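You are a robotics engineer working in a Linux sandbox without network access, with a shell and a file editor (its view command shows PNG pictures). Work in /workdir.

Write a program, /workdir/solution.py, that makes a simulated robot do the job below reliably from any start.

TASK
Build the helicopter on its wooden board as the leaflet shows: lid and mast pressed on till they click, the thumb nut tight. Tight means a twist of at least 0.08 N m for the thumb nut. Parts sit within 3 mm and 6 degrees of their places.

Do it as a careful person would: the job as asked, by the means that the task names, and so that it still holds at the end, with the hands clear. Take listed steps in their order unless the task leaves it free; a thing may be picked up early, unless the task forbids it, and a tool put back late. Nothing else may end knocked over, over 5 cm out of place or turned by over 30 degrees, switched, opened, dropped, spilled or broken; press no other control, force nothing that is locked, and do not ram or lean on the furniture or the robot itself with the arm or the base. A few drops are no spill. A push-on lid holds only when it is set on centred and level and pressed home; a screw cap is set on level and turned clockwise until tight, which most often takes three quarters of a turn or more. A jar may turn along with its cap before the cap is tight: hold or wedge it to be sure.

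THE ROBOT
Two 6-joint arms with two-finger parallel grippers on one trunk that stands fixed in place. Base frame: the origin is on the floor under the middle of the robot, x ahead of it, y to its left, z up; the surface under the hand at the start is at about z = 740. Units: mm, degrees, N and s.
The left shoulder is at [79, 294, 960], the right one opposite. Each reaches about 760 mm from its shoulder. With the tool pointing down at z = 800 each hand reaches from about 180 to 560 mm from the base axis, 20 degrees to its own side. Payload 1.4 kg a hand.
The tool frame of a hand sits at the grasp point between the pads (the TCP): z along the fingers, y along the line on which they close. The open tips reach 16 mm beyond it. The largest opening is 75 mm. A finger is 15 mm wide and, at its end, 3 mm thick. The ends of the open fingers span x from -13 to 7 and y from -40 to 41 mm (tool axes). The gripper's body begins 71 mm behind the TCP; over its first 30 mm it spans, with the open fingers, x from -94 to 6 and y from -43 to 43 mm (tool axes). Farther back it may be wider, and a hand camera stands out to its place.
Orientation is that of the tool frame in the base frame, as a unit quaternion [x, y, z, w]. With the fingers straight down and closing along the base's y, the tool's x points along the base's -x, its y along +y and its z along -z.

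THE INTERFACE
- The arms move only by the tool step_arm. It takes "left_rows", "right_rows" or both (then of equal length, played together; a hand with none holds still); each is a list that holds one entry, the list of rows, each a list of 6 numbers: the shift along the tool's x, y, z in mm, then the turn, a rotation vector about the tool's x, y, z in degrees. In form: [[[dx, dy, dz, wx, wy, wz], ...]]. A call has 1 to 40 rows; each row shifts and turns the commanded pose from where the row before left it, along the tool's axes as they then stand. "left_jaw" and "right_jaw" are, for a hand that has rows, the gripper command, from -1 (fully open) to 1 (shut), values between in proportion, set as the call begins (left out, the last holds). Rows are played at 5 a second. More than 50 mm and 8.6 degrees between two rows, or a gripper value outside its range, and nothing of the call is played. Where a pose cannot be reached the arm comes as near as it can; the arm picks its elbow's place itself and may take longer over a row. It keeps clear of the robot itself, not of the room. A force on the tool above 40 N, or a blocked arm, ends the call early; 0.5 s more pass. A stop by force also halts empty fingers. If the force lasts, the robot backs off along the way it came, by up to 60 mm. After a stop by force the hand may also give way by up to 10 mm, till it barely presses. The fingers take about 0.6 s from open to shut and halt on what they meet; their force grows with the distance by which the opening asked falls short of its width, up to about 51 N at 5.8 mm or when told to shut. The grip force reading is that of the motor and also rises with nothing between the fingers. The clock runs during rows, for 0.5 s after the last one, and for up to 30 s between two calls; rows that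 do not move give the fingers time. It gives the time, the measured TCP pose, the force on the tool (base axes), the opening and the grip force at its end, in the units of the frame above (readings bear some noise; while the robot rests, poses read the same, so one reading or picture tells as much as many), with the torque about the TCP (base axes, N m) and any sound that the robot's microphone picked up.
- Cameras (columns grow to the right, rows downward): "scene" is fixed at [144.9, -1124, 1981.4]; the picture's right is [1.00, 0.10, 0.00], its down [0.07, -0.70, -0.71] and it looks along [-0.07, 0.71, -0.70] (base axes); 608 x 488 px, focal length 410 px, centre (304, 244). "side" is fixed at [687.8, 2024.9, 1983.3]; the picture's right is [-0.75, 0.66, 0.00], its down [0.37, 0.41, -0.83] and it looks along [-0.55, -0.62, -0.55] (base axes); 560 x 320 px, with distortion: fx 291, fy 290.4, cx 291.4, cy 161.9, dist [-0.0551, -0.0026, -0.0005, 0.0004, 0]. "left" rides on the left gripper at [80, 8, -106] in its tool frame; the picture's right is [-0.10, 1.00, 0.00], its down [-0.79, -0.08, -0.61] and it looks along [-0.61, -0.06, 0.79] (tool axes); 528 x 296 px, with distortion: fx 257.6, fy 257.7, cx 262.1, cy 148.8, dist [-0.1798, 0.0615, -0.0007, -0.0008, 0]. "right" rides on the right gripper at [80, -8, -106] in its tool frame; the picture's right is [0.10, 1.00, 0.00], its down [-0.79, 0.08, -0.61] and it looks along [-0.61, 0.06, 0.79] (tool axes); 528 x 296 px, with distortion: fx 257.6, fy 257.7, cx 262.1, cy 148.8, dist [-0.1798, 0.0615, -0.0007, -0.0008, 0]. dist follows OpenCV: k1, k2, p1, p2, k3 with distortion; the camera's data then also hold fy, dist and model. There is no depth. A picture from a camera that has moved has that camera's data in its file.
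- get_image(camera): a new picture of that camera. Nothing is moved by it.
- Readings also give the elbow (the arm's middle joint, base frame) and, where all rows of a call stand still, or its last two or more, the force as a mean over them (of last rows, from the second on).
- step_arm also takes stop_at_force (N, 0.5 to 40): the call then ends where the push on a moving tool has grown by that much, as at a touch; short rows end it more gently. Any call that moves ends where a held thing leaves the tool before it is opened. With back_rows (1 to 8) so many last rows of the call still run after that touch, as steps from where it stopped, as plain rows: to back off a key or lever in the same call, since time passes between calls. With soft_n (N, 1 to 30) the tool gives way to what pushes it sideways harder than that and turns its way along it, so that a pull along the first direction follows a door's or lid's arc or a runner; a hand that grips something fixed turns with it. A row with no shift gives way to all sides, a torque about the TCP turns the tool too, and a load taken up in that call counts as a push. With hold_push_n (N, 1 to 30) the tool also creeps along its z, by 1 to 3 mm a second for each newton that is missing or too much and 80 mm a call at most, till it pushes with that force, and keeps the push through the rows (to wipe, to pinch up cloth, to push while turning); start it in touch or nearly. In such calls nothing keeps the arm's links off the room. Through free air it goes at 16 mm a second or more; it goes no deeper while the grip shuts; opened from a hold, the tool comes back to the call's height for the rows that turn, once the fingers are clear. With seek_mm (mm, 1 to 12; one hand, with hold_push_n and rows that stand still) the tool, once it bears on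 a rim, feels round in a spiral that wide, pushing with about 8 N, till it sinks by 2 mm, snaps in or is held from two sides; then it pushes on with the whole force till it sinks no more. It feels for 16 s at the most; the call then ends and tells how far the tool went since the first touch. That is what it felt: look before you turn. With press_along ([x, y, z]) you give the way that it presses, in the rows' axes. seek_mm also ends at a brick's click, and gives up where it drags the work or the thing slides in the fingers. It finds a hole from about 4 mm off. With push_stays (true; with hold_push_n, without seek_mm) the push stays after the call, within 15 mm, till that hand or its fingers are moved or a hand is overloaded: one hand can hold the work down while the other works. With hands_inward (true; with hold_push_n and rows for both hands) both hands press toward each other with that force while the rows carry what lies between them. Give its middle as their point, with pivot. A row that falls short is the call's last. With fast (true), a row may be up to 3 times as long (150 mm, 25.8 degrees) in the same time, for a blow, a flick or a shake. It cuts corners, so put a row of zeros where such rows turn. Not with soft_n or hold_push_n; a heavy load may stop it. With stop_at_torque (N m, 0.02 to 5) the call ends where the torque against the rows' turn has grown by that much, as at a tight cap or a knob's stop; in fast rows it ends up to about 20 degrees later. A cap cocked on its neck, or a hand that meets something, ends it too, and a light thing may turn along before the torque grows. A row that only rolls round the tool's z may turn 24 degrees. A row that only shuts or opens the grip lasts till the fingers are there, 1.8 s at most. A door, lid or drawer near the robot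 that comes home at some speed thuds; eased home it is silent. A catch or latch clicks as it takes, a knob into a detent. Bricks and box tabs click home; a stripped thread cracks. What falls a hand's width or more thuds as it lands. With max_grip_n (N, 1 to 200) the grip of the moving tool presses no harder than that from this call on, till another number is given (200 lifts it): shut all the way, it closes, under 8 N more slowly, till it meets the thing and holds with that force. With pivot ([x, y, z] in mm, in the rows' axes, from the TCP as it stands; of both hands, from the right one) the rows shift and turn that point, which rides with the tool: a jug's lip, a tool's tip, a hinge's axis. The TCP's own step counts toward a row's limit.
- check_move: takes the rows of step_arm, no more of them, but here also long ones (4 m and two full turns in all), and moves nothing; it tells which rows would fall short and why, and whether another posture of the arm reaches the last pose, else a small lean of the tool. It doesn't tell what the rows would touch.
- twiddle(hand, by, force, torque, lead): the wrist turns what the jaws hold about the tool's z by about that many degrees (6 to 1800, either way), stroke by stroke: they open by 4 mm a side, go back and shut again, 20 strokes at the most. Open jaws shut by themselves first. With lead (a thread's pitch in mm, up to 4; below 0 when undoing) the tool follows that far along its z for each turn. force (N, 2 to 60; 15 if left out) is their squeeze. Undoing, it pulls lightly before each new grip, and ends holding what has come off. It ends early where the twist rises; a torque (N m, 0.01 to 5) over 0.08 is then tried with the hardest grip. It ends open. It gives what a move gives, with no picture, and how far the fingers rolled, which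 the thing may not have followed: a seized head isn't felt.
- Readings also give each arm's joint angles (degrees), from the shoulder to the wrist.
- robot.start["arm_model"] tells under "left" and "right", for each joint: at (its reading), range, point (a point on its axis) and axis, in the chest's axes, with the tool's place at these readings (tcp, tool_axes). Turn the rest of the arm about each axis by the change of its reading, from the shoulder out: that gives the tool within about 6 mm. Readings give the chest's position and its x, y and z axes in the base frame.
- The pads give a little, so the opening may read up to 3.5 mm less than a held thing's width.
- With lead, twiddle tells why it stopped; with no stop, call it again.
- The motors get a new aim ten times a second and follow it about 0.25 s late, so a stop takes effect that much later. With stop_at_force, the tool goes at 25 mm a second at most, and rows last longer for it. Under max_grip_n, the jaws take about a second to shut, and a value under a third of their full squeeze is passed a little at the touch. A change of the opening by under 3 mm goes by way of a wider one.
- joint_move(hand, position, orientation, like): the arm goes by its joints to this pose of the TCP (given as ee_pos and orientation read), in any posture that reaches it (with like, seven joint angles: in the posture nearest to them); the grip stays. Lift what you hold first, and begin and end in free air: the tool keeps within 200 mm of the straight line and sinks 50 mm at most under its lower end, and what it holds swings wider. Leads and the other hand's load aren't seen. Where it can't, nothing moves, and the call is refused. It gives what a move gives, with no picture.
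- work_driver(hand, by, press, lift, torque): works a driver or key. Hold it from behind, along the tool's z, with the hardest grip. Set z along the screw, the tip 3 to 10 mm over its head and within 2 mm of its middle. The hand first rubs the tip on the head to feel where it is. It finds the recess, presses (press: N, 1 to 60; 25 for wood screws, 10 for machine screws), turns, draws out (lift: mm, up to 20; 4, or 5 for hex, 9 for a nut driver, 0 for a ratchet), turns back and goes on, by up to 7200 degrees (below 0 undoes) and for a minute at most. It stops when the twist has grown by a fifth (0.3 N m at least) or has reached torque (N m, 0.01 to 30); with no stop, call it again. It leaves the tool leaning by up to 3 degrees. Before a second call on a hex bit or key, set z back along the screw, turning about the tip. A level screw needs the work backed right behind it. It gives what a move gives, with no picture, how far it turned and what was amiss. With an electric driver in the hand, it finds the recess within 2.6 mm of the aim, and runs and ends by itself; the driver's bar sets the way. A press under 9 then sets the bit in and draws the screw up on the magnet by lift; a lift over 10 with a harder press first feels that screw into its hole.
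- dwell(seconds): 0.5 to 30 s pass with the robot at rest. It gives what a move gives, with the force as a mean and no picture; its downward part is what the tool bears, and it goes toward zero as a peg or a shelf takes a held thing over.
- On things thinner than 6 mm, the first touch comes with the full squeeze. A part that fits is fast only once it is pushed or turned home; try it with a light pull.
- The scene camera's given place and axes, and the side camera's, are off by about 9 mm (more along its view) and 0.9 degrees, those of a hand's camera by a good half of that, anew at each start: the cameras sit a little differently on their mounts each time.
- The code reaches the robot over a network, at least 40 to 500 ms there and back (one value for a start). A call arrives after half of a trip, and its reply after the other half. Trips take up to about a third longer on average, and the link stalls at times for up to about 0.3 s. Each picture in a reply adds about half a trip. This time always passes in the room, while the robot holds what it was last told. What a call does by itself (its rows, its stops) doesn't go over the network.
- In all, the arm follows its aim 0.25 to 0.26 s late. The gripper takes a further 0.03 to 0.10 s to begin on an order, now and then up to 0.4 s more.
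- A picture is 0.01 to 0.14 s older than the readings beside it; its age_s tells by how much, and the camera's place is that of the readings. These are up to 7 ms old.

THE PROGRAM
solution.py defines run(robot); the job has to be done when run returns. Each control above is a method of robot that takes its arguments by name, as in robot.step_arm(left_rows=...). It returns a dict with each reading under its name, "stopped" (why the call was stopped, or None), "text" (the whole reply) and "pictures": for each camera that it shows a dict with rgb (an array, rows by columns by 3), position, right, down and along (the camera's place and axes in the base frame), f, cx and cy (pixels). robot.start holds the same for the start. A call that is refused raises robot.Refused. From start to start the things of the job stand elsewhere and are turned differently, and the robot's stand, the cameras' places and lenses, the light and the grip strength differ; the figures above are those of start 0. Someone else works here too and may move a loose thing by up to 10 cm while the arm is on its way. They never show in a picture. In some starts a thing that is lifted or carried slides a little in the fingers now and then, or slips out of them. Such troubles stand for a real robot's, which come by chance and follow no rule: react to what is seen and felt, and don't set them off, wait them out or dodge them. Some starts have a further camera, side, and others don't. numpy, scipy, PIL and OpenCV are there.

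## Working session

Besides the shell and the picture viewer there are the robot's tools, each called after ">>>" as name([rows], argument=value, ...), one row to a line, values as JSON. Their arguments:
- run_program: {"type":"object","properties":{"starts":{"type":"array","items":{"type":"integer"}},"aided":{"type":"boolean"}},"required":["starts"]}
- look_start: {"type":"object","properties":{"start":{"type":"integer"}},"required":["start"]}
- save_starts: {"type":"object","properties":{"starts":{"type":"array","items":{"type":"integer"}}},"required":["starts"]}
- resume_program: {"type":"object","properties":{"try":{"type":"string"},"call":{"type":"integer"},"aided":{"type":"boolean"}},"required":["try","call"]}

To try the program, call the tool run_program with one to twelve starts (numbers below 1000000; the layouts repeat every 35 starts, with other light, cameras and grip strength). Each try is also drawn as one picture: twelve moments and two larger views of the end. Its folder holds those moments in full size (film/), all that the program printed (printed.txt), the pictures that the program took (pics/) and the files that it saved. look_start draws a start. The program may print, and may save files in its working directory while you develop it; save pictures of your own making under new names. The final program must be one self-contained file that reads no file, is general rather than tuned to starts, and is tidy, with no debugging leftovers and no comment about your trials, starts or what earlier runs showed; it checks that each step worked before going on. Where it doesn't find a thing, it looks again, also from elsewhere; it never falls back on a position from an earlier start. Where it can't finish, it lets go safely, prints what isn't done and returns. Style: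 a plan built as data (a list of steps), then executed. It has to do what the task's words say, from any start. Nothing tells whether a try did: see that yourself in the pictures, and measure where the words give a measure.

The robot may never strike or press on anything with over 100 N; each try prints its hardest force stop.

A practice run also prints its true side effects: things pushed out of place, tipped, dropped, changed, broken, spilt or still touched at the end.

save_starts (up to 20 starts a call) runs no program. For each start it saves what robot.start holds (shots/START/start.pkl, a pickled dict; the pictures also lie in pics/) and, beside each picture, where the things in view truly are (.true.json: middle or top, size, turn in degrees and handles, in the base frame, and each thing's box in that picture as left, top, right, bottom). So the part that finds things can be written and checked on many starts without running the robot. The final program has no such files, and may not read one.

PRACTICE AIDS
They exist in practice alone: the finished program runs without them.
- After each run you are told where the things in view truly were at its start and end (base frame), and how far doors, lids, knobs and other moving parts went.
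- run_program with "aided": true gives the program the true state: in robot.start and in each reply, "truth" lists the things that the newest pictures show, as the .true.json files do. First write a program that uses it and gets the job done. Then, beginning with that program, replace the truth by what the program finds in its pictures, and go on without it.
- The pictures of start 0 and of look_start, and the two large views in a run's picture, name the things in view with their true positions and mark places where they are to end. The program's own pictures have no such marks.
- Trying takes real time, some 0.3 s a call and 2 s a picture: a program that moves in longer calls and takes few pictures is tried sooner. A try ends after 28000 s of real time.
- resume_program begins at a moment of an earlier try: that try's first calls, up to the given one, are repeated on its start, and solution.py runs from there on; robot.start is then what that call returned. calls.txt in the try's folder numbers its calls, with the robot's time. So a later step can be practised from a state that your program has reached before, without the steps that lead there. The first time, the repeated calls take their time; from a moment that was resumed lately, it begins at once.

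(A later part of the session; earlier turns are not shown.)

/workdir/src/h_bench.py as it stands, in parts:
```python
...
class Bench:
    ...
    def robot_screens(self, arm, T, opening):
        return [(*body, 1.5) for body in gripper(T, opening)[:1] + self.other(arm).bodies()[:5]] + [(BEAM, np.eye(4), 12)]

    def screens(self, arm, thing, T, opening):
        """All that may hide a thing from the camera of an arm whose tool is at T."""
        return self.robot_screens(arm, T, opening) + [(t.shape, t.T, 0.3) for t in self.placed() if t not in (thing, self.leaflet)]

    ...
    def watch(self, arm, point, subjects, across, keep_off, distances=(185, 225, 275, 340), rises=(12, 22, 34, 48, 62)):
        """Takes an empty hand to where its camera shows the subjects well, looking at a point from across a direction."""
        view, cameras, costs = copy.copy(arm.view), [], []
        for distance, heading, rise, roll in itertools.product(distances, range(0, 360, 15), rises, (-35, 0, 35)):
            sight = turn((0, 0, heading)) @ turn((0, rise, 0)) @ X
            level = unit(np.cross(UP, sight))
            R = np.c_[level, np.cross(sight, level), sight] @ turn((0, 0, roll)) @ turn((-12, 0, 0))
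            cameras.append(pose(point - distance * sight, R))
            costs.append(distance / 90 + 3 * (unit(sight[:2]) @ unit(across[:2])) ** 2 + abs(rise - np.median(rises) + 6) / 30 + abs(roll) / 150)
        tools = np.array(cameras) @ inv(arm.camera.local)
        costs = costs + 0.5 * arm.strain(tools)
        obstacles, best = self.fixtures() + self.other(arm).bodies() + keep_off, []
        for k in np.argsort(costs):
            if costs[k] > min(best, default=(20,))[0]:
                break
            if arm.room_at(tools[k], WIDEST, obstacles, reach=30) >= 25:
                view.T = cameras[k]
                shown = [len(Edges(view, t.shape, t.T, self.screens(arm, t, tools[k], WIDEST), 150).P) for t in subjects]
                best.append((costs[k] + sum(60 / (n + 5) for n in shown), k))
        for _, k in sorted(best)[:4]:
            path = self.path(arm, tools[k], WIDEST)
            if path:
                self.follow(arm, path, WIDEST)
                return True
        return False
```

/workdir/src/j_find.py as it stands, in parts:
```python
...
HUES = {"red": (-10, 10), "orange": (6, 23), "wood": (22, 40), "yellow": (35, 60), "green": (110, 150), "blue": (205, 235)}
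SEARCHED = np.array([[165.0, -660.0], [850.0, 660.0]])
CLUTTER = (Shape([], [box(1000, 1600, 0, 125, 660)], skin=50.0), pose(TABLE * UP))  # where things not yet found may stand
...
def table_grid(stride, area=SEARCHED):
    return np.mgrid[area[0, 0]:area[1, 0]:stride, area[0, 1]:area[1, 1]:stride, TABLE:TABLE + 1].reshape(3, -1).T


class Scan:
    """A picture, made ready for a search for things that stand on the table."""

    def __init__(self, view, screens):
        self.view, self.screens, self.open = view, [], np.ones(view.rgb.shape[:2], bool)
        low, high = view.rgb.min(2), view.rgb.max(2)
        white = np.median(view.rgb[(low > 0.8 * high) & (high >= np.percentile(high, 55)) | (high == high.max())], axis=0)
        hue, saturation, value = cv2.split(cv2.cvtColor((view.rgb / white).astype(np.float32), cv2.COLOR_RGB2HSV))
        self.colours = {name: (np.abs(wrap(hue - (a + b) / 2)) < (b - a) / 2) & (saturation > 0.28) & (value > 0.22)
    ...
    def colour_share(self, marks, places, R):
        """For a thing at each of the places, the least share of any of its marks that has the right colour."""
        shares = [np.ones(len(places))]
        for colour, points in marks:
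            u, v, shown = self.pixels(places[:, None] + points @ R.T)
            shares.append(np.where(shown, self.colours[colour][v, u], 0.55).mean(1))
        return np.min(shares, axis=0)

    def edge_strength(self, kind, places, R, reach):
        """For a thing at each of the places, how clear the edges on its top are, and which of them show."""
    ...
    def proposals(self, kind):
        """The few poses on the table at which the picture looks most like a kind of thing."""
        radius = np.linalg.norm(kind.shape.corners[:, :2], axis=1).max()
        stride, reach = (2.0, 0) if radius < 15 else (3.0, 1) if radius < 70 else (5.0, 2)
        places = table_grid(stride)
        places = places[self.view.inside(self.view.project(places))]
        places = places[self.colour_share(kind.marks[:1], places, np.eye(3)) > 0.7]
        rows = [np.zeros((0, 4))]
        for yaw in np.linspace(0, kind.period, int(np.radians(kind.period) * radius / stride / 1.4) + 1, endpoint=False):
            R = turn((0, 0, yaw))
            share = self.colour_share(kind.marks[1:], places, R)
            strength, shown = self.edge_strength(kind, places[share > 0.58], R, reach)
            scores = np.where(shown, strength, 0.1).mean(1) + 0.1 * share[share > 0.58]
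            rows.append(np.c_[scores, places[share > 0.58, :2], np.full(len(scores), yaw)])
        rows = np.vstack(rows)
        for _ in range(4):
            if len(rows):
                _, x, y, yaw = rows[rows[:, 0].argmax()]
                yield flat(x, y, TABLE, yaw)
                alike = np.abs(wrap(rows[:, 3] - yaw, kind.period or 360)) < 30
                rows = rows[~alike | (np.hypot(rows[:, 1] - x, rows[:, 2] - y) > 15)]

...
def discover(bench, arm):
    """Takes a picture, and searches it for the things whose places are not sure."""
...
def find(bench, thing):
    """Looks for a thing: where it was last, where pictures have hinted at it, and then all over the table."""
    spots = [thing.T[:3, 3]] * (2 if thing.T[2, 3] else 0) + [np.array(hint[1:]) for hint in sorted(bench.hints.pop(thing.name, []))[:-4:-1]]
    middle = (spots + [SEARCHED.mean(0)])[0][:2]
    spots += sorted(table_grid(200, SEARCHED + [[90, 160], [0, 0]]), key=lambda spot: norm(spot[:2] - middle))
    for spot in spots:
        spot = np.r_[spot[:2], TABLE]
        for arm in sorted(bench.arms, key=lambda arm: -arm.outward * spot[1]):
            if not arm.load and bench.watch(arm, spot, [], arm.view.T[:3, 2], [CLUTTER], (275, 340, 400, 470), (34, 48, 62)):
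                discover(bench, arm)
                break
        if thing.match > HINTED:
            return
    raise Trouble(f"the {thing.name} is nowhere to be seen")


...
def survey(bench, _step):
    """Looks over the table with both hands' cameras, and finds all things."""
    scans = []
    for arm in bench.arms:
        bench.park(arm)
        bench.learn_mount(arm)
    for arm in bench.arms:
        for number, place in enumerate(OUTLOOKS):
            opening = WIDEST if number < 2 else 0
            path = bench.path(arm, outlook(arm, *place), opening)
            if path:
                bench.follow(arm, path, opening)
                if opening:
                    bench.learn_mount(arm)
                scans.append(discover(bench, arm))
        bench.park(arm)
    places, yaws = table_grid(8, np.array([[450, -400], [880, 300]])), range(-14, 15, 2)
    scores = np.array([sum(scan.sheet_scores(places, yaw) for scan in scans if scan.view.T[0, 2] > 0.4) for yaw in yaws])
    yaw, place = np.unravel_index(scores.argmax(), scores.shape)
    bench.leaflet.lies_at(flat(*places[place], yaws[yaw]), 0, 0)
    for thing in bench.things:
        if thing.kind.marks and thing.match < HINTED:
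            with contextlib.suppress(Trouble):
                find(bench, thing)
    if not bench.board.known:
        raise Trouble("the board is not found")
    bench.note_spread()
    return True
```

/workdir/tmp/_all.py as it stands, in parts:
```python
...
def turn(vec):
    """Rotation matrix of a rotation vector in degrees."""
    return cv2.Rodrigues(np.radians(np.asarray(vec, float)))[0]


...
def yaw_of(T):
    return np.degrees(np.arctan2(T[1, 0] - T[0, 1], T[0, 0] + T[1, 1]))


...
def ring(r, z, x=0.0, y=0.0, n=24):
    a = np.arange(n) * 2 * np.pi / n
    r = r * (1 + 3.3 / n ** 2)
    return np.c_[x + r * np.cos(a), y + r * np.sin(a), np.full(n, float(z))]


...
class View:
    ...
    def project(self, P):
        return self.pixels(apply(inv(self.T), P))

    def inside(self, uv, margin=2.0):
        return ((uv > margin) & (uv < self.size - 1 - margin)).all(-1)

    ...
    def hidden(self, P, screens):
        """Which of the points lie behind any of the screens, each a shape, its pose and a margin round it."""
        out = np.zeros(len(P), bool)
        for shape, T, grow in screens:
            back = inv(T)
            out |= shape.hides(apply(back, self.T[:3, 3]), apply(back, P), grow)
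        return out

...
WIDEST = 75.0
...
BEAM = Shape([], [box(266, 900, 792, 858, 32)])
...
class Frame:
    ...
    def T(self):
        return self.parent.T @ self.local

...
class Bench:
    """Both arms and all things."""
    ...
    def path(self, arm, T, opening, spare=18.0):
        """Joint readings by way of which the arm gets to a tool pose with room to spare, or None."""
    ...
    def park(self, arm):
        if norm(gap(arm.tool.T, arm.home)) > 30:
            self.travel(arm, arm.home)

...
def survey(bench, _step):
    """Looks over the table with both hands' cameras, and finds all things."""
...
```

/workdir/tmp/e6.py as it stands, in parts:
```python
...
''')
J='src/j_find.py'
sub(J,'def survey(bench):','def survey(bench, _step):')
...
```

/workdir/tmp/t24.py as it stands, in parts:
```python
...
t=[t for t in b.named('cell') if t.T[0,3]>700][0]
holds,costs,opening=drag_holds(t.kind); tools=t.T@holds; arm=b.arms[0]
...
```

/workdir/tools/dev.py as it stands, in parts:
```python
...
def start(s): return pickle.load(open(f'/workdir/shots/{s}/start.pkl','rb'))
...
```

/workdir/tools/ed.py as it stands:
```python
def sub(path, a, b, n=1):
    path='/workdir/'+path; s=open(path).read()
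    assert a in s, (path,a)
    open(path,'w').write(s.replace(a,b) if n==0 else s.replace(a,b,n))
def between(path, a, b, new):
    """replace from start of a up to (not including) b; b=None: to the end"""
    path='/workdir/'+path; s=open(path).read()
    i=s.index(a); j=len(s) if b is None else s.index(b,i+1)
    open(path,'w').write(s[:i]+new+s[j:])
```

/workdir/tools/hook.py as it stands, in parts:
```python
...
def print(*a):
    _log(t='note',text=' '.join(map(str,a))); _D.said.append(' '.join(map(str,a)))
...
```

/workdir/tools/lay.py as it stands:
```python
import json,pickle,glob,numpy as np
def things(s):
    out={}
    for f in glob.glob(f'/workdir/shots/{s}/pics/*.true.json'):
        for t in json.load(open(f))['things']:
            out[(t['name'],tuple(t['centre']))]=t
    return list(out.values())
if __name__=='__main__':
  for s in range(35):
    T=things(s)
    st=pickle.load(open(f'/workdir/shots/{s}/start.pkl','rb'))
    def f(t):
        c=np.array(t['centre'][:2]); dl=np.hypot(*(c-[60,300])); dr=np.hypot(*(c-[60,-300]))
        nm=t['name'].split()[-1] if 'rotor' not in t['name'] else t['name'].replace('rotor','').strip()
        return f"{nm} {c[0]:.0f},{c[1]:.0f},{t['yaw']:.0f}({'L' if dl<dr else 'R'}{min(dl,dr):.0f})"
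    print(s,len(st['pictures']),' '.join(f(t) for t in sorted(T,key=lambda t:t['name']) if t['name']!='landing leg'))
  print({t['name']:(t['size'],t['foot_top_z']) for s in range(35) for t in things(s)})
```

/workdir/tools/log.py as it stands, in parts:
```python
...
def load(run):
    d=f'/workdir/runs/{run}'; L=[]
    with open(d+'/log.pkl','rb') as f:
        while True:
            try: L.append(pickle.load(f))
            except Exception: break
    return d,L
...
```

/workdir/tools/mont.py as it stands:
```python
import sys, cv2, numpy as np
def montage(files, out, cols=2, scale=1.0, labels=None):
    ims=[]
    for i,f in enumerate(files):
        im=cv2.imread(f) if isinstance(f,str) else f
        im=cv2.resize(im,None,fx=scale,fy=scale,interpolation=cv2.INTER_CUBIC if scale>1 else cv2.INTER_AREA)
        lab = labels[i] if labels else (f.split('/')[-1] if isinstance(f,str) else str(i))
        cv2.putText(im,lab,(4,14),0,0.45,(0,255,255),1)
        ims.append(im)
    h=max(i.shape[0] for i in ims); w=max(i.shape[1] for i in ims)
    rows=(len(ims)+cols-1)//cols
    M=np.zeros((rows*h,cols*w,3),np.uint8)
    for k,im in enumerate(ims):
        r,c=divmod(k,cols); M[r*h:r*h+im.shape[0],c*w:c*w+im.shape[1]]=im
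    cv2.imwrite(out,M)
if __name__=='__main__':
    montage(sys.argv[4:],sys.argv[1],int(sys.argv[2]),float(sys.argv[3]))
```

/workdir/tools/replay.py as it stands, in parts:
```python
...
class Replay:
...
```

```bash
cd /workdir && cat tools/replay.py tools/state.py tools/hook.py && sed -n 1,200p tools/fake.py && ls runs | tail -30
```

```text
"""A robot that repeats a run's logged replies."""
import sys; sys.path.insert(0,'/workdir/tools')
import dev
from log import *
class End(Exception): pass
class Replay:
    def __init__(s,run):
        s.d,s.L=load(run); s.ev=[e for e in s.L if e['t'] in('call','image')]; s.k=0
        s.fs=sorted((f for f in glob.glob(s.d+'/pics/*_left.png')+glob.glob(s.d+'/pics/*_right.png') if not os.path.basename(f).startswith('000')),key=lambda f:int(os.path.basename(f).split('_')[0]))
        f=glob.glob(s.d+'/start.pkl')+glob.glob(s.d+'/state*.pkl')
        s.start=pickle.load(open(f[0],'rb'))['start'] if f else start(int(run.split('start')[1]))
    def next(s,t):
        if s.k>=len(s.ev) or s.ev[s.k]['t']!=t: raise End(s.k)
        s.k+=1; return s.ev[s.k-1]
    def step_arm(s,**k): return s.next('call')['r']
    def get_image(s,camera):
        e=s.next('image'); assert e['hand']==camera
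        return {'pictures':{camera:dict(e['p'],rgb=cv2.imread(s.fs[e['n']-1])[:,:,::-1])}}
import sys; sys.path.insert(0,'/workdir/tools')
from fake import *
def restore(run,k):
    s=pickle.load(open(f'/workdir/runs/{run}/state{k}.pkl','rb')); r=Fake(s['start']); b=Bench(r)
    fr=b.room.frames; b.room.P=s['P']; b.spread=s['foot']; b.sounds.update(s['sounds'])
    for f,(p,local,d) in zip(fr,s['frames']): f.parent=fr[p] if p>=0 else b.room; f.local=local; vars(f).update(d)
    for a,(aim,o,l,w) in zip(b.arms,s['arms']):
        a.opening=r.w[a.hand]=o; a.command=r.T[a.hand]=a.chain.forward(a.q)
    return r,b
# ================= development hook =================
import pickle, os, time
_NAMES={'fuselage':'fuselage','flight cell':'cell','landing leg':'leg','red rotor':'red rotor','blue rotor':'blue rotor','mast spacer':'spacer','solar panel':'panel','fuselage lid':'lid','rotor mast':'mast','thumb nut':'nut','leg holder':'holder','build board':'board'}
class _D: said=[]; done=[]; calls=0; pics=0; truth=[]; f=None; bench=None; clock=0; start=None
def tilt_of(T): return np.degrees(np.arccos(np.clip(T[2, 2], -1, 1)))
def _log(**k):
    pickle.dump(dict(k,call=_D.calls,clock=_D.clock),_D.f); _D.f.flush()
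class _Robot:
    def __init__(s,r,start): s.r=r; s.start=start; s.Refused=r.Refused
    def __getattr__(s,n):
        def call(**k):
            if _D.calls-_D.calls0>CAP: raise SystemExit('cap')
            out=getattr(s.r,n)(**k); _D.calls+=1
            if 'truth' in out: _D.truth=out['truth']
            _D.clock=out.get('clock',_D.clock)
            if n=='get_image': _D.pics+=1; _log(t='image',n=_D.pics,hand=k['camera'],truth=out.get('truth'),p={a:b for a,b in out['pictures'][k['camera']].items() if a!='rgb'})
            else: _log(t='call',name=n,k=k,r={a:b for a,b in out.items() if a not in('pictures','truth')},aims={a.hand:a.command for a in _D.bench.arms} if _D.bench else None)
            return out
        return call
def _snap(b): return dict(things=[(t.name,t.T,t in b.placed(),t.built) for t in b.things],arms=[(a.tool.T,a.camera.T,a.opening,a.q,a.tool.errors.copy()) for a in b.arms])
_Fit=Fit
class Fit(_Fit):
    def __init__(s,view,shape,expected,doubt,*a,**k):
        _Fit.__init__(s,view,shape,expected,doubt,*a,**k); s.exp=expected; s.sigma=np.sqrt(np.abs(np.diag(doubt))); _D.fit=s
_fit=Bench.fit
def _fit2(b,arm,thing,*a,**k):
    out=_fit(b,arm,thing,*a,**k); f=_D.fit
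    if f.seen: _log(t='fit',hand=arm.hand,i=b.things.index(thing),name=thing.name,ok=out,match=f.match,seen=f.seen,surprise=getattr(f,'surprise',0),step=gap(f.exp,f.T),sigma=f.sigma,rel=inv(arm.view.T)@f.T,n=arm.shot)
    return out
Bench.fit=_fit2
_picture=Arm.picture
def _picture2(a):
    v=_picture(a); a.shot=_D.pics; return v
Arm.picture=_picture2
_study=Bench.study
def _study2(b,arm,*w):
    out=_study(b,arm,*w); _log(t='look',hand=arm.hand,n=arm.shot,wanted=[b.things.index(t) for t in w],out=out,**_snap(b)); return out
Bench.study=_study2
def _true(t):
    n=_NAMES.get(t['name']); T=flat(*t['centre'][:2],TABLE,t['yaw'])
    return n,T@{'leg':flat(-43.5,0,0),'board':flat(0,0,0,90),'holder':flat(0,-3.7,0,-90)}.get(n,np.eye(4))
def _save(b,k):
    fr=b.room.frames
    pickle.dump(dict(P=b.room.P,frames=[(fr.index(f.parent) if f.parent is not b.room else -1,f.local,{n:getattr(f,n) for n in('errors','q','known','built','match','oriented','relays','guided','fittings') if hasattr(f,n)}) for f in fr],
        arms=[((a.command,a.lead),a.opening,b.things.index(a.load) if a.load else None,a.hold and tuple(a.hold._replace(arm=None))) for a in b.arms],foot=b.spread,sounds=dict(b.sounds),calls=_D.calls,step=k,clock=_D.clock,
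        start={n:v for n,v in _D.start.items() if n!='truth'},extra={n:v for n,v in vars(b).items() if n.startswith('memo')}),open(f'state{k}.pkl','wb'))
def _restore(b,s):
    fr=b.room.frames; b.room.P=s['P']; b.spread=s['foot']; b.sounds.update(s.get('sounds',{'snap':2})); vars(b).update(s['extra'])
    for f,(p,local,d) in zip(fr,s['frames']): f.parent=fr[p] if p>=0 else b.room; f.local=local; vars(f).update(d)
    for a,(aim,o,l,w) in zip(b.arms,s['arms']): (a.command,a.lead),a.opening,a.load,a.hold=aim,o,None if l is None else b.things[l],None if l is None else Hold(*w)._replace(arm=a)
_next_move=next_move
def next_move(b,thing,*a):
    t=time.process_time(); hold,place,after=_next_move(b,thing,*a)
    if hold is None: _log(t='note',text=f"drag {thing.name} from {thing.T[:2,3].round()}"); return hold,place,after
    _log(t='note',text=f"plan {thing.name} {hold.arm.hand} cost {hold.cost:.1f} drop {hold.drop} tilt {180-tilt_of(thing.T@hold.grasp):.0f} pad {apply(hold.grasp,PAD).round()} relay {None if place is None else place[:3,3].round()} cpu {time.process_time()-t:.0f}")
    return hold,place,after
_print=print
def print(*a):
    _log(t='note',text=' '.join(map(str,a))); _D.said.append(' '.join(map(str,a)))
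_miss=Fitting.miss
def _miss2(s):
    m=_miss(s)
    if getattr(s,'_last',None)!=(_D.calls): _log(t='miss',m=m); s._last=_D.calls
    return m
Fitting.miss=_miss2
_slook=Screwing.look
def _slook2(s):
    h=_slook(s); _log(t='nut',h=h,lean=s.lean,span=np.ptp(s.headings),hand=s.arm.hand); return h
Screwing.look=_slook2
_carry_out=carry_out; _survey=survey; _run=run
def carry_out(b,action,step):
    k=([i for i,x in enumerate(ASSEMBLY) if x is step]+[15])[0]
    if action is _survey: return _carry_out(b,survey,step)
    if action is lay_out: return bool(RESUME) or _carry_out(b,action,step)
    if k<_D.first: return True
    _save(b,k)
    if k>=LAST: return False
    ok=_carry_out(b,action,step); print(k,step.part,'ok' if ok else 'FAILED',f't={_D.clock:.0f} pics={_D.pics} cpu={time.process_time():.0f}'); _D.done.append(k if ok else -k)
    return ok
def survey(b,step):
    _D.bench=b
    if _D.state: _restore(b,_D.state)
    else:
        _survey(b,step); print('surveyed',_D.calls,f'cpu {time.process_time():.0f}',*[f'{t.name[:4]} {t.match:.2f}' for t in b.things if t.kind.marks]); _log(t='survey',**_snap(b))
    return True
_accept=accept
def accept(b,arm,name,T,fit):
    _accept(b,arm,name,T,fit); _log(t='accept',name=name,T=T,match=fit.match,n=arm.shot)
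def run(robot):
    _D.f=open('log.pkl','wb'); _D.state=pickle.load(open(RESUME,'rb')) if RESUME else None
    _D.first=_D.state['step'] if RESUME else 0; _D.calls0=_D.calls=_D.state['calls'] if RESUME else 0
    _D.start=_D.state['start'] if RESUME else robot.start; _D.truth=robot.start.get('truth',[])
    pickle.dump({'start':{n:v for n,v in _D.start.items() if n!='truth'}},open('start.pkl','wb'))
    try: _run(_Robot(robot,_D.start))
    except SystemExit: print('CAP reached')
    _print(f"last step {_D.done[-1:]} calls {_D.calls} pics {_D.pics} t {_D.clock:.0f} cpu {time.process_time():.0f} troubles {sum('Trouble' in s for s in _D.said)} held {sum('held up' in s for s in _D.said)} {dict(_D.bench.sounds)} | {_D.said[-1]}")
"""Kinematic dry run of the planner on the saved layouts."""
import sys; sys.path.insert(0,'/workdir/tools')
import dev
from dev import *
LAY=pickle.load(open('/workdir/tmp/lay.pkl','rb'))
class Fake:
    class Refused(Exception): pass
    def __init__(s,st):
        s.start=st; s.T={h:reading(st,h) for h in('left','right')}; s.w={h:75. for h in s.T}; s.calls=0; s.rows=0; s.pics=0; s.hold={}
    def step_arm(s,**k):
        s.calls+=1; r={'stopped':None,'heard':'snap'}
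        for h in s.T:
            for row in k.get(h+'_rows',[[]])[0]:
                assert norm(row[:3])<=50 and norm(row[3:])<=8.6,row
                s.T[h]=s.T[h]@step_of(np.array(row)); s.rows+=1
            if h+'_jaw' in k: s.w[h]=max((1-k[h+'_jaw'])*37.5,s.hold.get(h,0) if k[h+'_jaw']>0.99 else 0)
            r.update({h+'_ee_pos':s.T[h][:3,3],h+'_orientation':Rotation.from_matrix(s.T[h][:3,:3]).as_quat(),h+'_gripper_width':s.w[h],h+'_ft_force':[0,0,0]})
        return r
def look(self,arm,*w):
    arm.robot.pics+=1
    for t in w: t.match=1
    return [True]*len(w)
def find(b,t): t.match=1
dev.find=find
dev.Bench.look=look
_take=dev.take
def take(bench,hold,thing):
    hold.arm.robot.hold[hold.arm.hand]=hold.width; _take(bench,hold,thing)
dev.take=take
_df=dev.drag_for
def df(b,t):
    t0=time.time(); arm,hold,sh=_df(b,t); o=50; T=t.T@hold; arm.robot.hold[arm.hand]=19
    print(f"<{arm.hand} lean {180-tilt_of(T):.0f} ydip {T[2,1]:.2f} yaw {yaw_of(hold@inv(pose(R=DOWN))):.0f} pull {sh[-1][:2].round()} pad {apply(hold,PAD).round()} margin {arm.chain.margin(arm.tool.roughly_for(T)):.0f} room {arm.room_at(T,o,b.fixtures(t)):.0f} {time.time()-t0:.0f}s>",end=' ',flush=True); return arm,hold,sh
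dev.drag_for=df
LASTT=[None]
_nm=dev.next_move
def nm(bench,thing,step,goal,coming=()):
    LASTT[0]=thing; t=time.time(); hold,place,after=_nm(bench,thing,step,goal,coming)
    if hold is None: print('DRAG',thing.name,thing.T[:2,3].round(),end=' ',flush=True); return hold,place,after
    if coming and place is None: return hold,place,after
    held=bench.holding(thing) is hold.arm
    tilt=180-tilt_of(thing.T@hold.grasp) if not bench.holding(thing) else 180-tilt_of(goal@hold.grasp)
    if not held or place is not None:
        print(f"{hold.arm.hand[0].upper()}{hold.cost:.1f}t{tilt:.0f}"+(f"d{hold.drop}" if hold.drop else '')+(f"@{apply(hold.grasp,PAD)[2]:.0f}" if thing.name=='leg' or 'rotor' in thing.name else '')+('>relay' if place is not None else '')+(f"[{time.time()-t:.0f}s]" if time.time()-t>5 else ''),end=' ',flush=True)
    return hold,place,after
dev.next_move=nm
_path=dev.Bench.path
def why(b,arm,T,opening):
    q=arm.tool.readings_for(T); load=[(arm.load.shape,T@arm.load.local)] if arm.load else []
    mine=dict(zip(['jaws','hous','upper','fore','wrist','load'],gripper(T,opening)+arm.links(q)+load))
    obs=dict(zip([t.name+str(i) for i,t in enumerate(b.resting())],b.fixtures())); obs.update(zip(['ojaws','ohous','oupper','ofore','owrist','oload'],b.other(arm).bodies())); obs['trunk']=(TRUNK,np.eye(4))
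    return [f'{i}-{j} {c:.0f}' for i,x in mine.items() for j,y in obs.items() if (j!='trunk' or i not in('upper','fore')) and (c:=clearance([x],[y]))<10],f'margin {arm.chain.margin(q):.0f}'
def path(b,arm,T,opening,spare=18.):
    p=_path(b,arm,T,opening,spare)
    if p is None and spare<18: print('\n   nopath',arm.hand,arm.tool.T[:3,3].round(),why(b,arm,arm.tool.T,opening),'->',T[:3,3].round(),why(b,arm,T,opening))
    return p
dev.Bench.path=path
def setup(s):
    r=Fake(start(s)); b=Bench(r)
    for n,T in LAY[s]:
        if n=='leg': continue
        t=next(t for t in b.things if t.name==n and not t.known); t.lies_at(T,1,1); t.match=1
    y=b.board.T[1,3]+30; P=np.vstack([apply(t.T,t.shape.corners) for t in b.resting()])
    b.leaflet.lies_at(flat(P[np.abs(P[:,1]-y)<230,0].max()+25,y,TABLE),0,0)
    LF={4:(754,88,0),12:(746,-240,4),24:(682,-80,-2)}
    if s in LF: b.leaflet.lies_at(flat(*LF[s][:2],TABLE,LF[s][2]),0,0)
    b.note_spread()
    for a in b.arms: b.park(a)
    return r,b
if __name__=='__main__':
  for s in map(int,sys.argv[1:]):
    t0=time.time(); r,b=setup(s); print(f'\n#{s} board',b.board.T[:2,3],end=' ')
    for action,step in PLAN[1:-1]:
        print('|',step.part[:4] if action is attach else '',end=' ')
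        try:
            for k in range(8):
                if action(b,step): break
            else: raise Trouble('loop')
        except Trouble as e:
            print('FAIL',e,end=' ')
            if action is not attach: continue
            spare=[t for t in b.things if t.name==step.part and not t.built]; t=next((t for t in spare if b.holding(t)),LASTT[0])
            for a in b.arms:
                a.load=None; q=a.tool.readings_for(a.home); a.command=r.T[a.hand]=a.chain.forward(q); a.tool.read(q)
            t.put(next(x for x in b.things if x.name==step.base),step.at,np.zeros(6)+.1); t.built=t.known=True
    try:
        b.park(b.arms[0]); b.park(b.arms[1]); sc=Screwing(b,PLAN[-1][1]); b.travel(sc.arm,backed(sc.tool_at(sc.headings[0],sc.lean),APPROACH),40); print(f'| screw {sc.arm.hand[0]} lean {sc.lean} span {np.ptp(sc.headings)}',end=' ')
    except Trouble as e: print('| screw FAIL',e,end=' ')
    print(f'calls {r.calls} rows {r.rows} pics {r.pics} cpu {time.time()-t0:.0f}')
013_start29
013_start3
013_start8
014_start8
015_start13
015_start16
016_start13
016_start16
017_start16
018_start35
018_start37
018_start38
018_start39
018_start44
018_start47
018_start59
018_start64
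019_start35
020_start103
020_start71
020_start73
020_start74
020_start77
020_start82
020_start84
020_start88
020_start90
020_start91
020_start94
020_start97
```

```bash
cd /workdir && python - <<'E'
import sys; sys.path.insert(0,'tools')
from ed import *
sub('src/j_find.py','''class Scan:''','''def portions(rows, size=3000):
    """Cuts a long stack into short ones, which take less memory to work on."""
    return np.array_split(rows, len(rows) // size + 1)


class Scan:''')
between('src/j_find.py','''        places = table_grid(stride)
''','''        rows = np.vstack(rows)
''','''        shown = (places[self.view.inside(self.view.project(places))] for places in portions(table_grid(stride)))
        likely = np.vstack([places[self.colour_share(kind.marks[:1], places, np.eye(3)) > 0.7] for places in shown])
        yaws, rows = np.linspace(0, kind.period, int(np.radians(kind.period) * radius / stride / 1.4) + 1, endpoint=False), []
        for yaw, places in itertools.product(yaws, portions(likely)):
            R = turn((0, 0, yaw))
            share = self.colour_share(kind.marks[1:], places, R)
            strength, shown = self.edge_strength(kind, places[share > 0.58], R, reach)
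            scores = np.where(shown, strength, 0.1).mean(1) + 0.1 * share[share > 0.58]
            rows.append(np.c_[scores, places[share > 0.58, :2], np.full(len(scores), yaw)])
''')
sub('src/j_find.py','''    scans = []
    for arm in bench.arms:
        bench.park(arm)''','''    places, yaws = table_grid(8, np.array([[450, -400], [880, 300]])), range(-14, 15, 2)
    sheet_scores = np.zeros((len(yaws), len(places)))
    for arm in bench.arms:
        bench.park(arm)''')
sub('src/j_find.py','''                scans.append(discover(bench, arm))
''','''                scan = discover(bench, arm)
                if scan.view.T[0, 2] > 0.4:
                    sheet_scores += [scan.sheet_scores(places, yaw) for yaw in yaws]
''')
between('src/j_find.py','''    places, yaws = table_grid(8, np.array([[450, -400], [880, 300]])), range(-14, 15, 2)
    scores =''','''    bench.leaflet.lies_at''','''    yaw, place = np.unravel_index(sheet_scores.argmax(), sheet_scores.shape)
''')
E
export OMP_NUM_THREADS=1 OPENBLAS_NUM_THREADS=1; python tmp/mem.py 020_start73
```

```text
import (96, 96)
replay (114, 113)
disc (199, 236) 10.1
disc (211, 236) 0.5
disc (211, 236) 0.3
disc (211, 236) 0.4
disc (211, 236) 0.3
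disc (211, 236) 0.3
disc (211, 236) 0.2
disc (235, 236) 0.6
disc (235, 236) 0.3
disc (235, 236) 0.3
disc (235, 236) 0.3
disc (235, 236) 0.4
disc (235, 236) 0.3
disc (235, 236) 0.2
survey (235, 236) 21.209326794 boar 0.77 hold 0.80 fuse 0.68 lid 0.65 mast 0.72 red  0.61 blue 0.69 pane 0.92 nut 0.83 cell 0.79 spac 0.87 cell 0.94 spac 0.80 [722. -96.] 4.0
```

```bash
cd /workdir && cat > tmp/mem3.py <<'E'
import sys,resource,tracemalloc; sys.path.insert(0,'/workdir/tools')
from replay import *
from dev import *
r=Replay(sys.argv[1]); r.Refused=type('R',(Exception,),{})
tracemalloc.start()
def wrapm(o,n):
    f=getattr(o,n)
    def g(*a,**k):
        tracemalloc.reset_peak(); c=tracemalloc.get_traced_memory()[0]; t=time.process_time(); out=f(*a,**k)
        if n=='proposals': out=list(out)
        c2,p=tracemalloc.get_traced_memory()
        if p-c>12e6 or time.process_time()-t>0.8: print(n,c>>20,(p-c)>>20,c2>>20,round(time.process_time()-t,1),end=' | ')
        return out
    setattr(o,n,g)
for o,n in ((Scan,'proposals'),(Scan,'verify'),(Scan,'cover'),(Scan,'sheet_scores'),(Bench,'look'),(dev,'rack'),(Bench,'learn_mount')): wrapm(o,n)
b=Bench(r); survey(b,None)
E
export OMP_NUM_THREADS=1 OPENBLAS_NUM_THREADS=1; python tmp/mem3.py 020_start73
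```

```text
learn_mount 12 25 31 0.2 | learn_mount 31 25 50 0.2 | verify 42 15 52 0.1 | proposals 53 27 53 3.1 | proposals 53 43 53 4.6 | sheet_scores 53 19 53 0.0 | sheet_scores 53 19 53 0.0 | sheet_scores 53 19 53 0.0 | sheet_scores 53 19 53 0.0 | sheet_scores 53 19 53 0.0 | sheet_scores 53 19 53 0.0 | sheet_scores 53 19 53 0.0 | sheet_scores 53 19 53 0.0 | sheet_scores 53 19 53 0.0 | sheet_scores 53 19 53 0.0 | sheet_scores 53 19 53 0.0 | sheet_scores 53 19 53 0.0 | sheet_scores 53 19 53 0.0 | sheet_scores 53 19 53 0.0 | sheet_scores 53 19 53 0.0 | look 58 25 77 0.5 | sheet_scores 53 19 53 0.0 | sheet_scores 53 19 53 0.0 | sheet_scores 53 19 53 0.0 | sheet_scores 53 19 53 0.0 | sheet_scores 53 19 53 0.0 | sheet_scores 53 19 53 0.0 | sheet_scores 53 19 53 0.0 | sheet_scores 53 19 53 0.0 | sheet_scores 53 19 53 0.0 | sheet_scores 53 19 53 0.0 | sheet_scores 53 19 53 0.0 | sheet_scores 53 19 53 0.0 | sheet_scores 53 19 53 0.0 | sheet_scores 53 19 53 0.0 | sheet_scores 53 19 53 0.0 | look 53 28 68 0.3 | look 48 28 63 0.6 | sheet_scores 48 19 48 0.0 | sheet_scores 48 19 48 0.0 | sheet_scores 48 19 48 0.0 | sheet_scores 48 19 48 0.0 | sheet_scores 48 19 48 0.0 | sheet_scores 48 19 48 0.0 | sheet_scores 48 19 48 0.0 | sheet_scores 48 19 48 0.0 | sheet_scores 48 19 48 0.0 | sheet_scores 48 19 48 0.0 | sheet_scores 48 19 48 0.0 | sheet_scores 48 19 48 0.0 | sheet_scores 48 19 49 0.0 | sheet_scores 49 19 49 0.0 | sheet_scores 49 19 49 0.0 | look 48 28 63 0.3 | look 48 28 63 0.4 | sheet_scores 48 19 48 0.0 | sheet_scores 48 19 48 0.0 | sheet_scores 48 19 48 0.0 | sheet_scores 48 19 48 0.0 | sheet_scores 48 19 48 0.0 | sheet_scores 48 19 48 0.0 | sheet_scores 48 19 48 0.0 | sheet_scores 48 19 48 0.0 | sheet_scores 48 19 48 0.0 | sheet_scores 48 19 48 0.0 | sheet_scores 48 19 48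 0.0 | sheet_scores 48 19 49 0.0 | sheet_scores 49 19 49 0.0 | sheet_scores 49 19 49 0.0 | sheet_scores 49 19 49 0.0 | look 48 28 63 0.1 | look 29 25 48 0.5 | sheet_scores 48 19 48 0.0 | sheet_scores 48 19 48 0.0 | sheet_scores 48 19 48 0.0 | sheet_scores 48 19 48 0.0 | sheet_scores 48 19 48 0.0 | sheet_scores 48 19 48 0.0 | sheet_scores 48 19 48 0.0 | sheet_scores 48 19 48 0.0 | sheet_scores 48 19 48 0.0 | sheet_scores 48 19 48 0.0 | sheet_scores 48 19 48 0.0 | sheet_scores 48 19 49 0.0 | sheet_scores 49 19 49 0.0 | sheet_scores 49 19 49 0.0 | sheet_scores 49 19 49 0.0 | look 54 23 63 0.4 | sheet_scores 39 19 39 0.0 | sheet_scores 39 19 39 0.0 | sheet_scores 39 19 39 0.0 | sheet_scores 39 19 39 0.0 | sheet_scores 39 19 39 0.0 | sheet_scores 39 19 39 0.0 | sheet_scores 39 19 39 0.0 | sheet_scores 39 19 39 0.0 | sheet_scores 39 19 39 0.0 | sheet_scores 39 19 39 0.0 | sheet_scores 39 19 39 0.0 | sheet_scores 39 19 39 0.0 | sheet_scores 39 19 39 0.0 | sheet_scores 39 19 39 0.0 | sheet_scores 39 19 39 0.0 | look 39 28 54 0.5 | look 39 28 54 0.4 | sheet_scores 39 19 39 0.0 | sheet_scores 39 19 39 0.0 | sheet_scores 39 19 39 0.0 | sheet_scores 39 19 39 0.0 | sheet_scores 39 19 39 0.0 | sheet_scores 39 19 39 0.0 | sheet_scores 39 19 39 0.0 | sheet_scores 39 19 39 0.0 | sheet_scores 39 19 39 0.0 | sheet_scores 39 19 39 0.0 | sheet_scores 39 19 39 0.0 | sheet_scores 39 19 39 0.0 | sheet_scores 39 19 39 0.0 | sheet_scores 39 19 39 0.0 | sheet_scores 39 19 39 0.0 | look 39 28 54 0.4 | look 44 28 58 0.3 | sheet_scores 39 19 39 0.0 | sheet_scores 39 19 39 0.0 | sheet_scores 39 19 39 0.0 | sheet_scores 39 19 39 0.0 | sheet_scores 39 19 39 0.0 | sheet_scores 39 19 39 0.0 | sheet_scores 39 19 39 0.0 | sheet_scores 39 19 39 0.0 | sheet_scores 39 19 39 0.0 | sheet_scores 39 19 39 0.0 | sheet_scores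 39 19 39 0.0 | sheet_scores 39 19 39 0.0 | sheet_scores 39 19 39 0.0 | sheet_scores 39 19 39 0.0 | sheet_scores 39 19 39 0.0 | look 39 28 54 0.3 | 
```

```bash
cd /workdir && python - <<'E'
import sys; sys.path.insert(0,'tools')
from ed import *
sub('src/h_bench.py','[(BEAM, np.eye(4), 12)]','[(BEAM, np.eye(4), -6)]')
E
export OMP_NUM_THREADS=1 OPENBLAS_NUM_THREADS=1; cat > tmp/sv.py <<'E'
import sys; sys.path.insert(0,'/workdir/tools')
from replay import *
from dev import *
for run in sys.argv[1:]:
    r=Replay(run); r.Refused=type('R',(Exception,),{}); b=Bench(r)
    dev.find=lambda b,t: print('FIND',t.name,end=' ')
    try: survey(b,None)
    except End as e: print('end',e)
    print(run,*[f'{t.name[:4]} {t.match:.2f}' for t in b.things if t.kind.marks], b.leaflet.T[:2,3],yaw_of(b.leaflet.T),flush=True)
    if '84' in run: print([(t.name,t.T[:2,3].round()) for t in b.things if t.name in('cell','mast')])
E
python tmp/sv.py 020_start84 020_start88 & python tmp/sv.py 020_start82 020_start77; wait
```

```text
020_start82 boar 0.76 hold 0.69 fuse 0.68 lid 0.67 mast 0.71 red  0.69 blue 0.72 pane 0.94 nut 0.71 cell 0.70 spac 0.82 cell 0.70 spac 0.85 [ 746. -240.] 6.000000000000001
020_start84 boar 0.88 hold 0.72 fuse 0.68 lid 0.67 mast 0.59 red  0.68 blue 0.72 pane 0.85 nut 0.81 cell 0.76 spac 0.85 cell 0.68 spac 0.78 [586. -24.] 2.0
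020_start77 boar 0.85 hold 0.78 fuse 0.69 lid 0.95 mast 0.95 red  0.63 blue 0.78 pane 0.70 nut 0.79 cell 0.71 spac 0.91 cell 0.86 spac 0.85 [ 642. -160.] 2.0
[('mast', array([ 171., -186.])), ('cell', array([254., 404.])), ('cell', array([175., 221.]))]
020_start88 boar 0.67 hold 0.66 fuse 0.56 lid 0.54 mast 0.62 red  0.58 blue 0.53 pane 0.90 nut 0.62 cell 0.76 spac 0.85 cell 0.75 spac 0.76 [706.  24.] -6.000000000000001
```

```bash
cd /workdir && export OMP_NUM_THREADS=1 OPENBLAS_NUM_THREADS=1; python - <<'E'
import pickle,numpy as np
L=pickle.load(open('tmp/lay.pkl','rb'))
R=[(T[0,3],T[1,3],n,s) for s in (L if isinstance(L,dict) else range(len(L))) for n,T in L[s] if n!='leg']
R.sort(); print([(round(x),round(y),n,s) for x,y,n,s in R[:8]]); print([(round(x),round(y),n,s) for x,y,n,s in R[-8:]])
R.sort(key=lambda r:abs(r[1])); print([(round(x),round(y),n,s) for x,y,n,s in R[-8:]])
E
grep -n "Someone\|moved" runs/0{18,20}_*/printed.txt | head; ls runs/020_start73; cat tools/notes.py
```

```text
[(179, -185, 'mast', 14), (181, -155, 'spacer', 19), (182, 221, 'cell', 14), (189, -38, 'fuselage', 19), (191, 152, 'fuselage', 9), (193, -219, 'mast', 9), (194, -307, 'spacer', 9), (197, -27, 'mast', 10)]
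[(668, -361, 'nut', 21), (680, 152, 'cell', 12), (692, -377, 'nut', 12), (698, -432, 'red rotor', 18), (703, -21, 'nut', 4), (719, -337, 'nut', 24), (755, 33, 'cell', 12), (789, -469, 'nut', 20)]
[(300, -560, 'spacer', 21), (300, -560, 'spacer', 34), (388, -576, 'spacer', 12), (304, -577, 'panel', 33), (258, -601, 'panel', 10), (336, -627, 'panel', 28), (484, -642, 'spacer', 20), (283, -662, 'panel', 9)]
calls.txt
film
film.png
log.pkl
pics
printed.txt
solution.py
start.pkl
state0.pkl
state1.pkl
state10.pkl
state11.pkl
state12.pkl
state13.pkl
state14.pkl
state15.pkl
state2.pkl
state3.pkl
state4.pkl
state5.pkl
state6.pkl
state7.pkl
state8.pkl
state9.pkl
import sys; sys.path.insert(0,'/workdir/tools')
from log import *
for d in sorted(glob.glob(f'/workdir/runs/{sys.argv[1]}*')):
    r=os.path.basename(d); d,L=load(r); out=[]
    for e in L:
        if e['t']=='call' and 'pop' in str(e['r'].get('heard')): out.append(f"{e['call']}pop")
        if e['t']=='call' and 'thud' in str(e['r'].get('heard')): out.append(f"{e['call']}thud")
        if e['t']!='note': continue
        t=e['text']
        if 'held up' in t: out.append(f"{e['call']}{t.split()[1][:4]}^{t.split('held up ')[1].split()[0]}")
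        elif t.startswith('Trouble'): out.append(f"{e['call']}[{t[9:75]}]")
        elif 'FAILED' in t or 'click' in t or 'turned' in t: out.append(f"{e['call']} {t[:36]}")
    print(r,*out)
```

```bash
cd /workdir && python - <<'E'
import sys; sys.path.insert(0,'tools')
from ed import *
sub('src/j_find.py','[[165.0, -660.0], [850.0, 660.0]]','[[150.0, -700.0], [850.0, 700.0]]')
sub('src/j_find.py','table_grid(200, SEARCHED + [[90, 160], [0, 0]])','table_grid(220, SEARCHED + [[70, 150], [0, 0]])')
sub('src/h_bench.py','''                best.append((costs[k]''','''                shown = shown or [np.sum(~view.hidden(point + ring(30, 10), self.screens(arm, None, tools[k], WIDEST)))]
                best.append((costs[k]''')
E
export OMP_NUM_THREADS=1 OPENBLAS_NUM_THREADS=1; cat tmp/slides.py; python tmp/slides.py 018 020 | head -40; cat tools/log.py | head -50
```

```text
import sys; sys.path.insert(0,'/workdir/tools')
from log import *
for d in sorted(sum((glob.glob(f'/workdir/runs/{a}*') for a in sys.argv[1:]),[])):
    r=os.path.basename(d); d,L=load(r); out=[]; prev={}
    for e in L:
        if e['t']!='look': continue
        k=int(e['hand']=='right'); T,_,w,_,_=e['arms'][k]
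        for i in e['wanted'][:1]:
            fs=[f for f in L if f['t']=='fit' and f['n']==e['n'] and f['i']==i]
            if not fs: continue
            n,TT,_,_=e['things'][i]; pad=apply(inv(TT)@T,PAD)
            if KINDS[n].shape.distance(pad[None],20)>8 or w>58 or not hasattr(KINDS[n],'width') or np.abs(KINDS[n].width-w).min()>3: continue
            big=max(norm((carry(pose(KINDS[n].shape.middle))@f['step'])[:3]) for f in fs)
            if fs[0]['ok'] is not True or big>2.5 or fs[0]['match']<0.36:
                out.append(f"{e['call']}{n[:4]}:"+'/'.join(f"{f['match']:.2f}" for f in fs)+f" d{big:.0f} r{norm(fs[-1]['step'][3:]):.0f}")
    print(r,*out,sep='  ')
018_start35
018_start37
018_start38  49fuse:0.41 d3 r1
018_start39  66fuse:0.52 d3 r0
018_start44  177lid:0.22/0.55 d7 r1
018_start47
018_start59
018_start64  522spac:0.33 d3 r0  525spac:0.30 d2 r0  530spac:0.33 d1 r0  533spac:0.62 d4 r0
020_start103
020_start71
020_start73
020_start74
020_start77  49fuse:0.28/0.57 d14 r6  161lid:0.24/0.62 d7 r7
020_start82
020_start84  136fuse:0.25/0.40 d11 r5  138fuse:0.41 d5 r1  164fuse:0.51 d3 r1
020_start88  319leg:0.44 d3 r1  371leg:0.43 d4 r2  549blue:0.50 d3 r1
020_start90
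020_start91  464red :0.39 d3 r4
020_start94
020_start97
import sys; sys.path.insert(0,'/workdir/tools')
from dev import *
def load(run):
    d=f'/workdir/runs/{run}'; L=[]
    with open(d+'/log.pkl','rb') as f:
        while True:
            try: L.append(pickle.load(f))
            except Exception: break
    return d,L
def fm(v,p=1): return ' '.join(f'{x:.{p}f}' for x in v)
def view_of(d,L,look):
    im=[e for e in L if e['t']=='image' and e['n']==look['n']][0]
    fs=sorted(f for f in glob.glob(d+'/pics/*_left.png')+glob.glob(d+'/pics/*_right.png') if not os.path.basename(f).startswith('000'))
    fs.sort(key=lambda f:int(os.path.basename(f).split('_')[0]))
    f=fs[look['n']-1-sum(e['t']=='image' for e in L)+len(fs)]
    return View(dict(im['p'],rgb=cv2.imread(f)[:,:,::-1]),look['arms'][look['hand']=='right'][1])
def draw(d,L,look,crop=None,size=(528,296),only=None,gam=0.7,dot=10):
    v=view_of(d,L,look); k=int(look['hand']=='right'); a=look['arms']
    order=look['wanted'][::-1]+[i for i in range(len(look['things'])) if i not in look['wanted']]
    if only: order=only
    B=[(KINDS[look['things'][i][0]].shape,look['things'][i][1]) for i in order if look['things'][i][2]]
    scr=[(*g,1.5) for g in gripper(a[k][0],a[k][2])[:1]+gripper(a[1-k][0],a[1-k][2])]
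    return overlay(v,B,scr,crop=crop,size=size,gam=gam,dot=dot,pad=25)
def show(run,calls,crop=None,cols=3,size=(528,296),out='/workdir/tmp/m.png',**k):
    d,L=load(run); looks=[e for e in L if e['t']=='look' and e['call'] in calls]
    montage([draw(d,L,e,crop,size,**k) for e in looks],out,cols,1,[f"{e['call']} {e['hand']}" for e in looks])
if __name__=='__main__':
    d,L=load(sys.argv[1]); a,b=int(sys.argv[2]),int(sys.argv[3]); what=sys.argv[4] if len(sys.argv)>4 else 'cfmn'
    ch={h:Chain(pickle.load(open(glob.glob(d+'/state*.pkl')[0],'rb'))['start'],h) for h in('left','right')}
    wanted={(e['n'],i) for e in L if e['t']=='look' for i in e['wanted']}
    for e in L:
        if not a<=e['call']<=b: continue
        if e['t']=='call' and 'c' in what and e['name']=='step_arm':
            h='left' if 'left_rows' in e['k'] else 'right'; r=e['r']; T=reading(r,h)
            print(e['call'],h[0],len(e['k'][h+'_rows'][0]),'p',fm(T[:3,3]),'lag',fm(T[:3,3]-e['aims'][h][:3,3]),f"{norm(gap(T,e['aims'][h])[3:]):.1f}d",'F',fm(r[h+'_ft_force'],0),'w',r[h+'_gripper_width'],r['stopped'] or '',r.get('heard',''),*[l[:120] for l in r['text'].splitlines() if 'reach' in l])
        if e['t']=='fit' and ('F' in what or 'f' in what and ((e['n'],e['i']) in wanted or e['ok'] is False)):
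            print(f"{e['call']}   {e['hand'][0]} {e['name']}{e['i']} {e['ok']} m{e['match']:.2f} n{e['seen']} s{e['surprise']:.0f} step",fm(e['step']),'sig',fm(e['sigma']))
        if e['t']=='miss' and 'm' in what: print('      miss',fm(e['m']))
        if e['t']=='note' and 'n' in what: print(e['call'],'##',e['text'])
```

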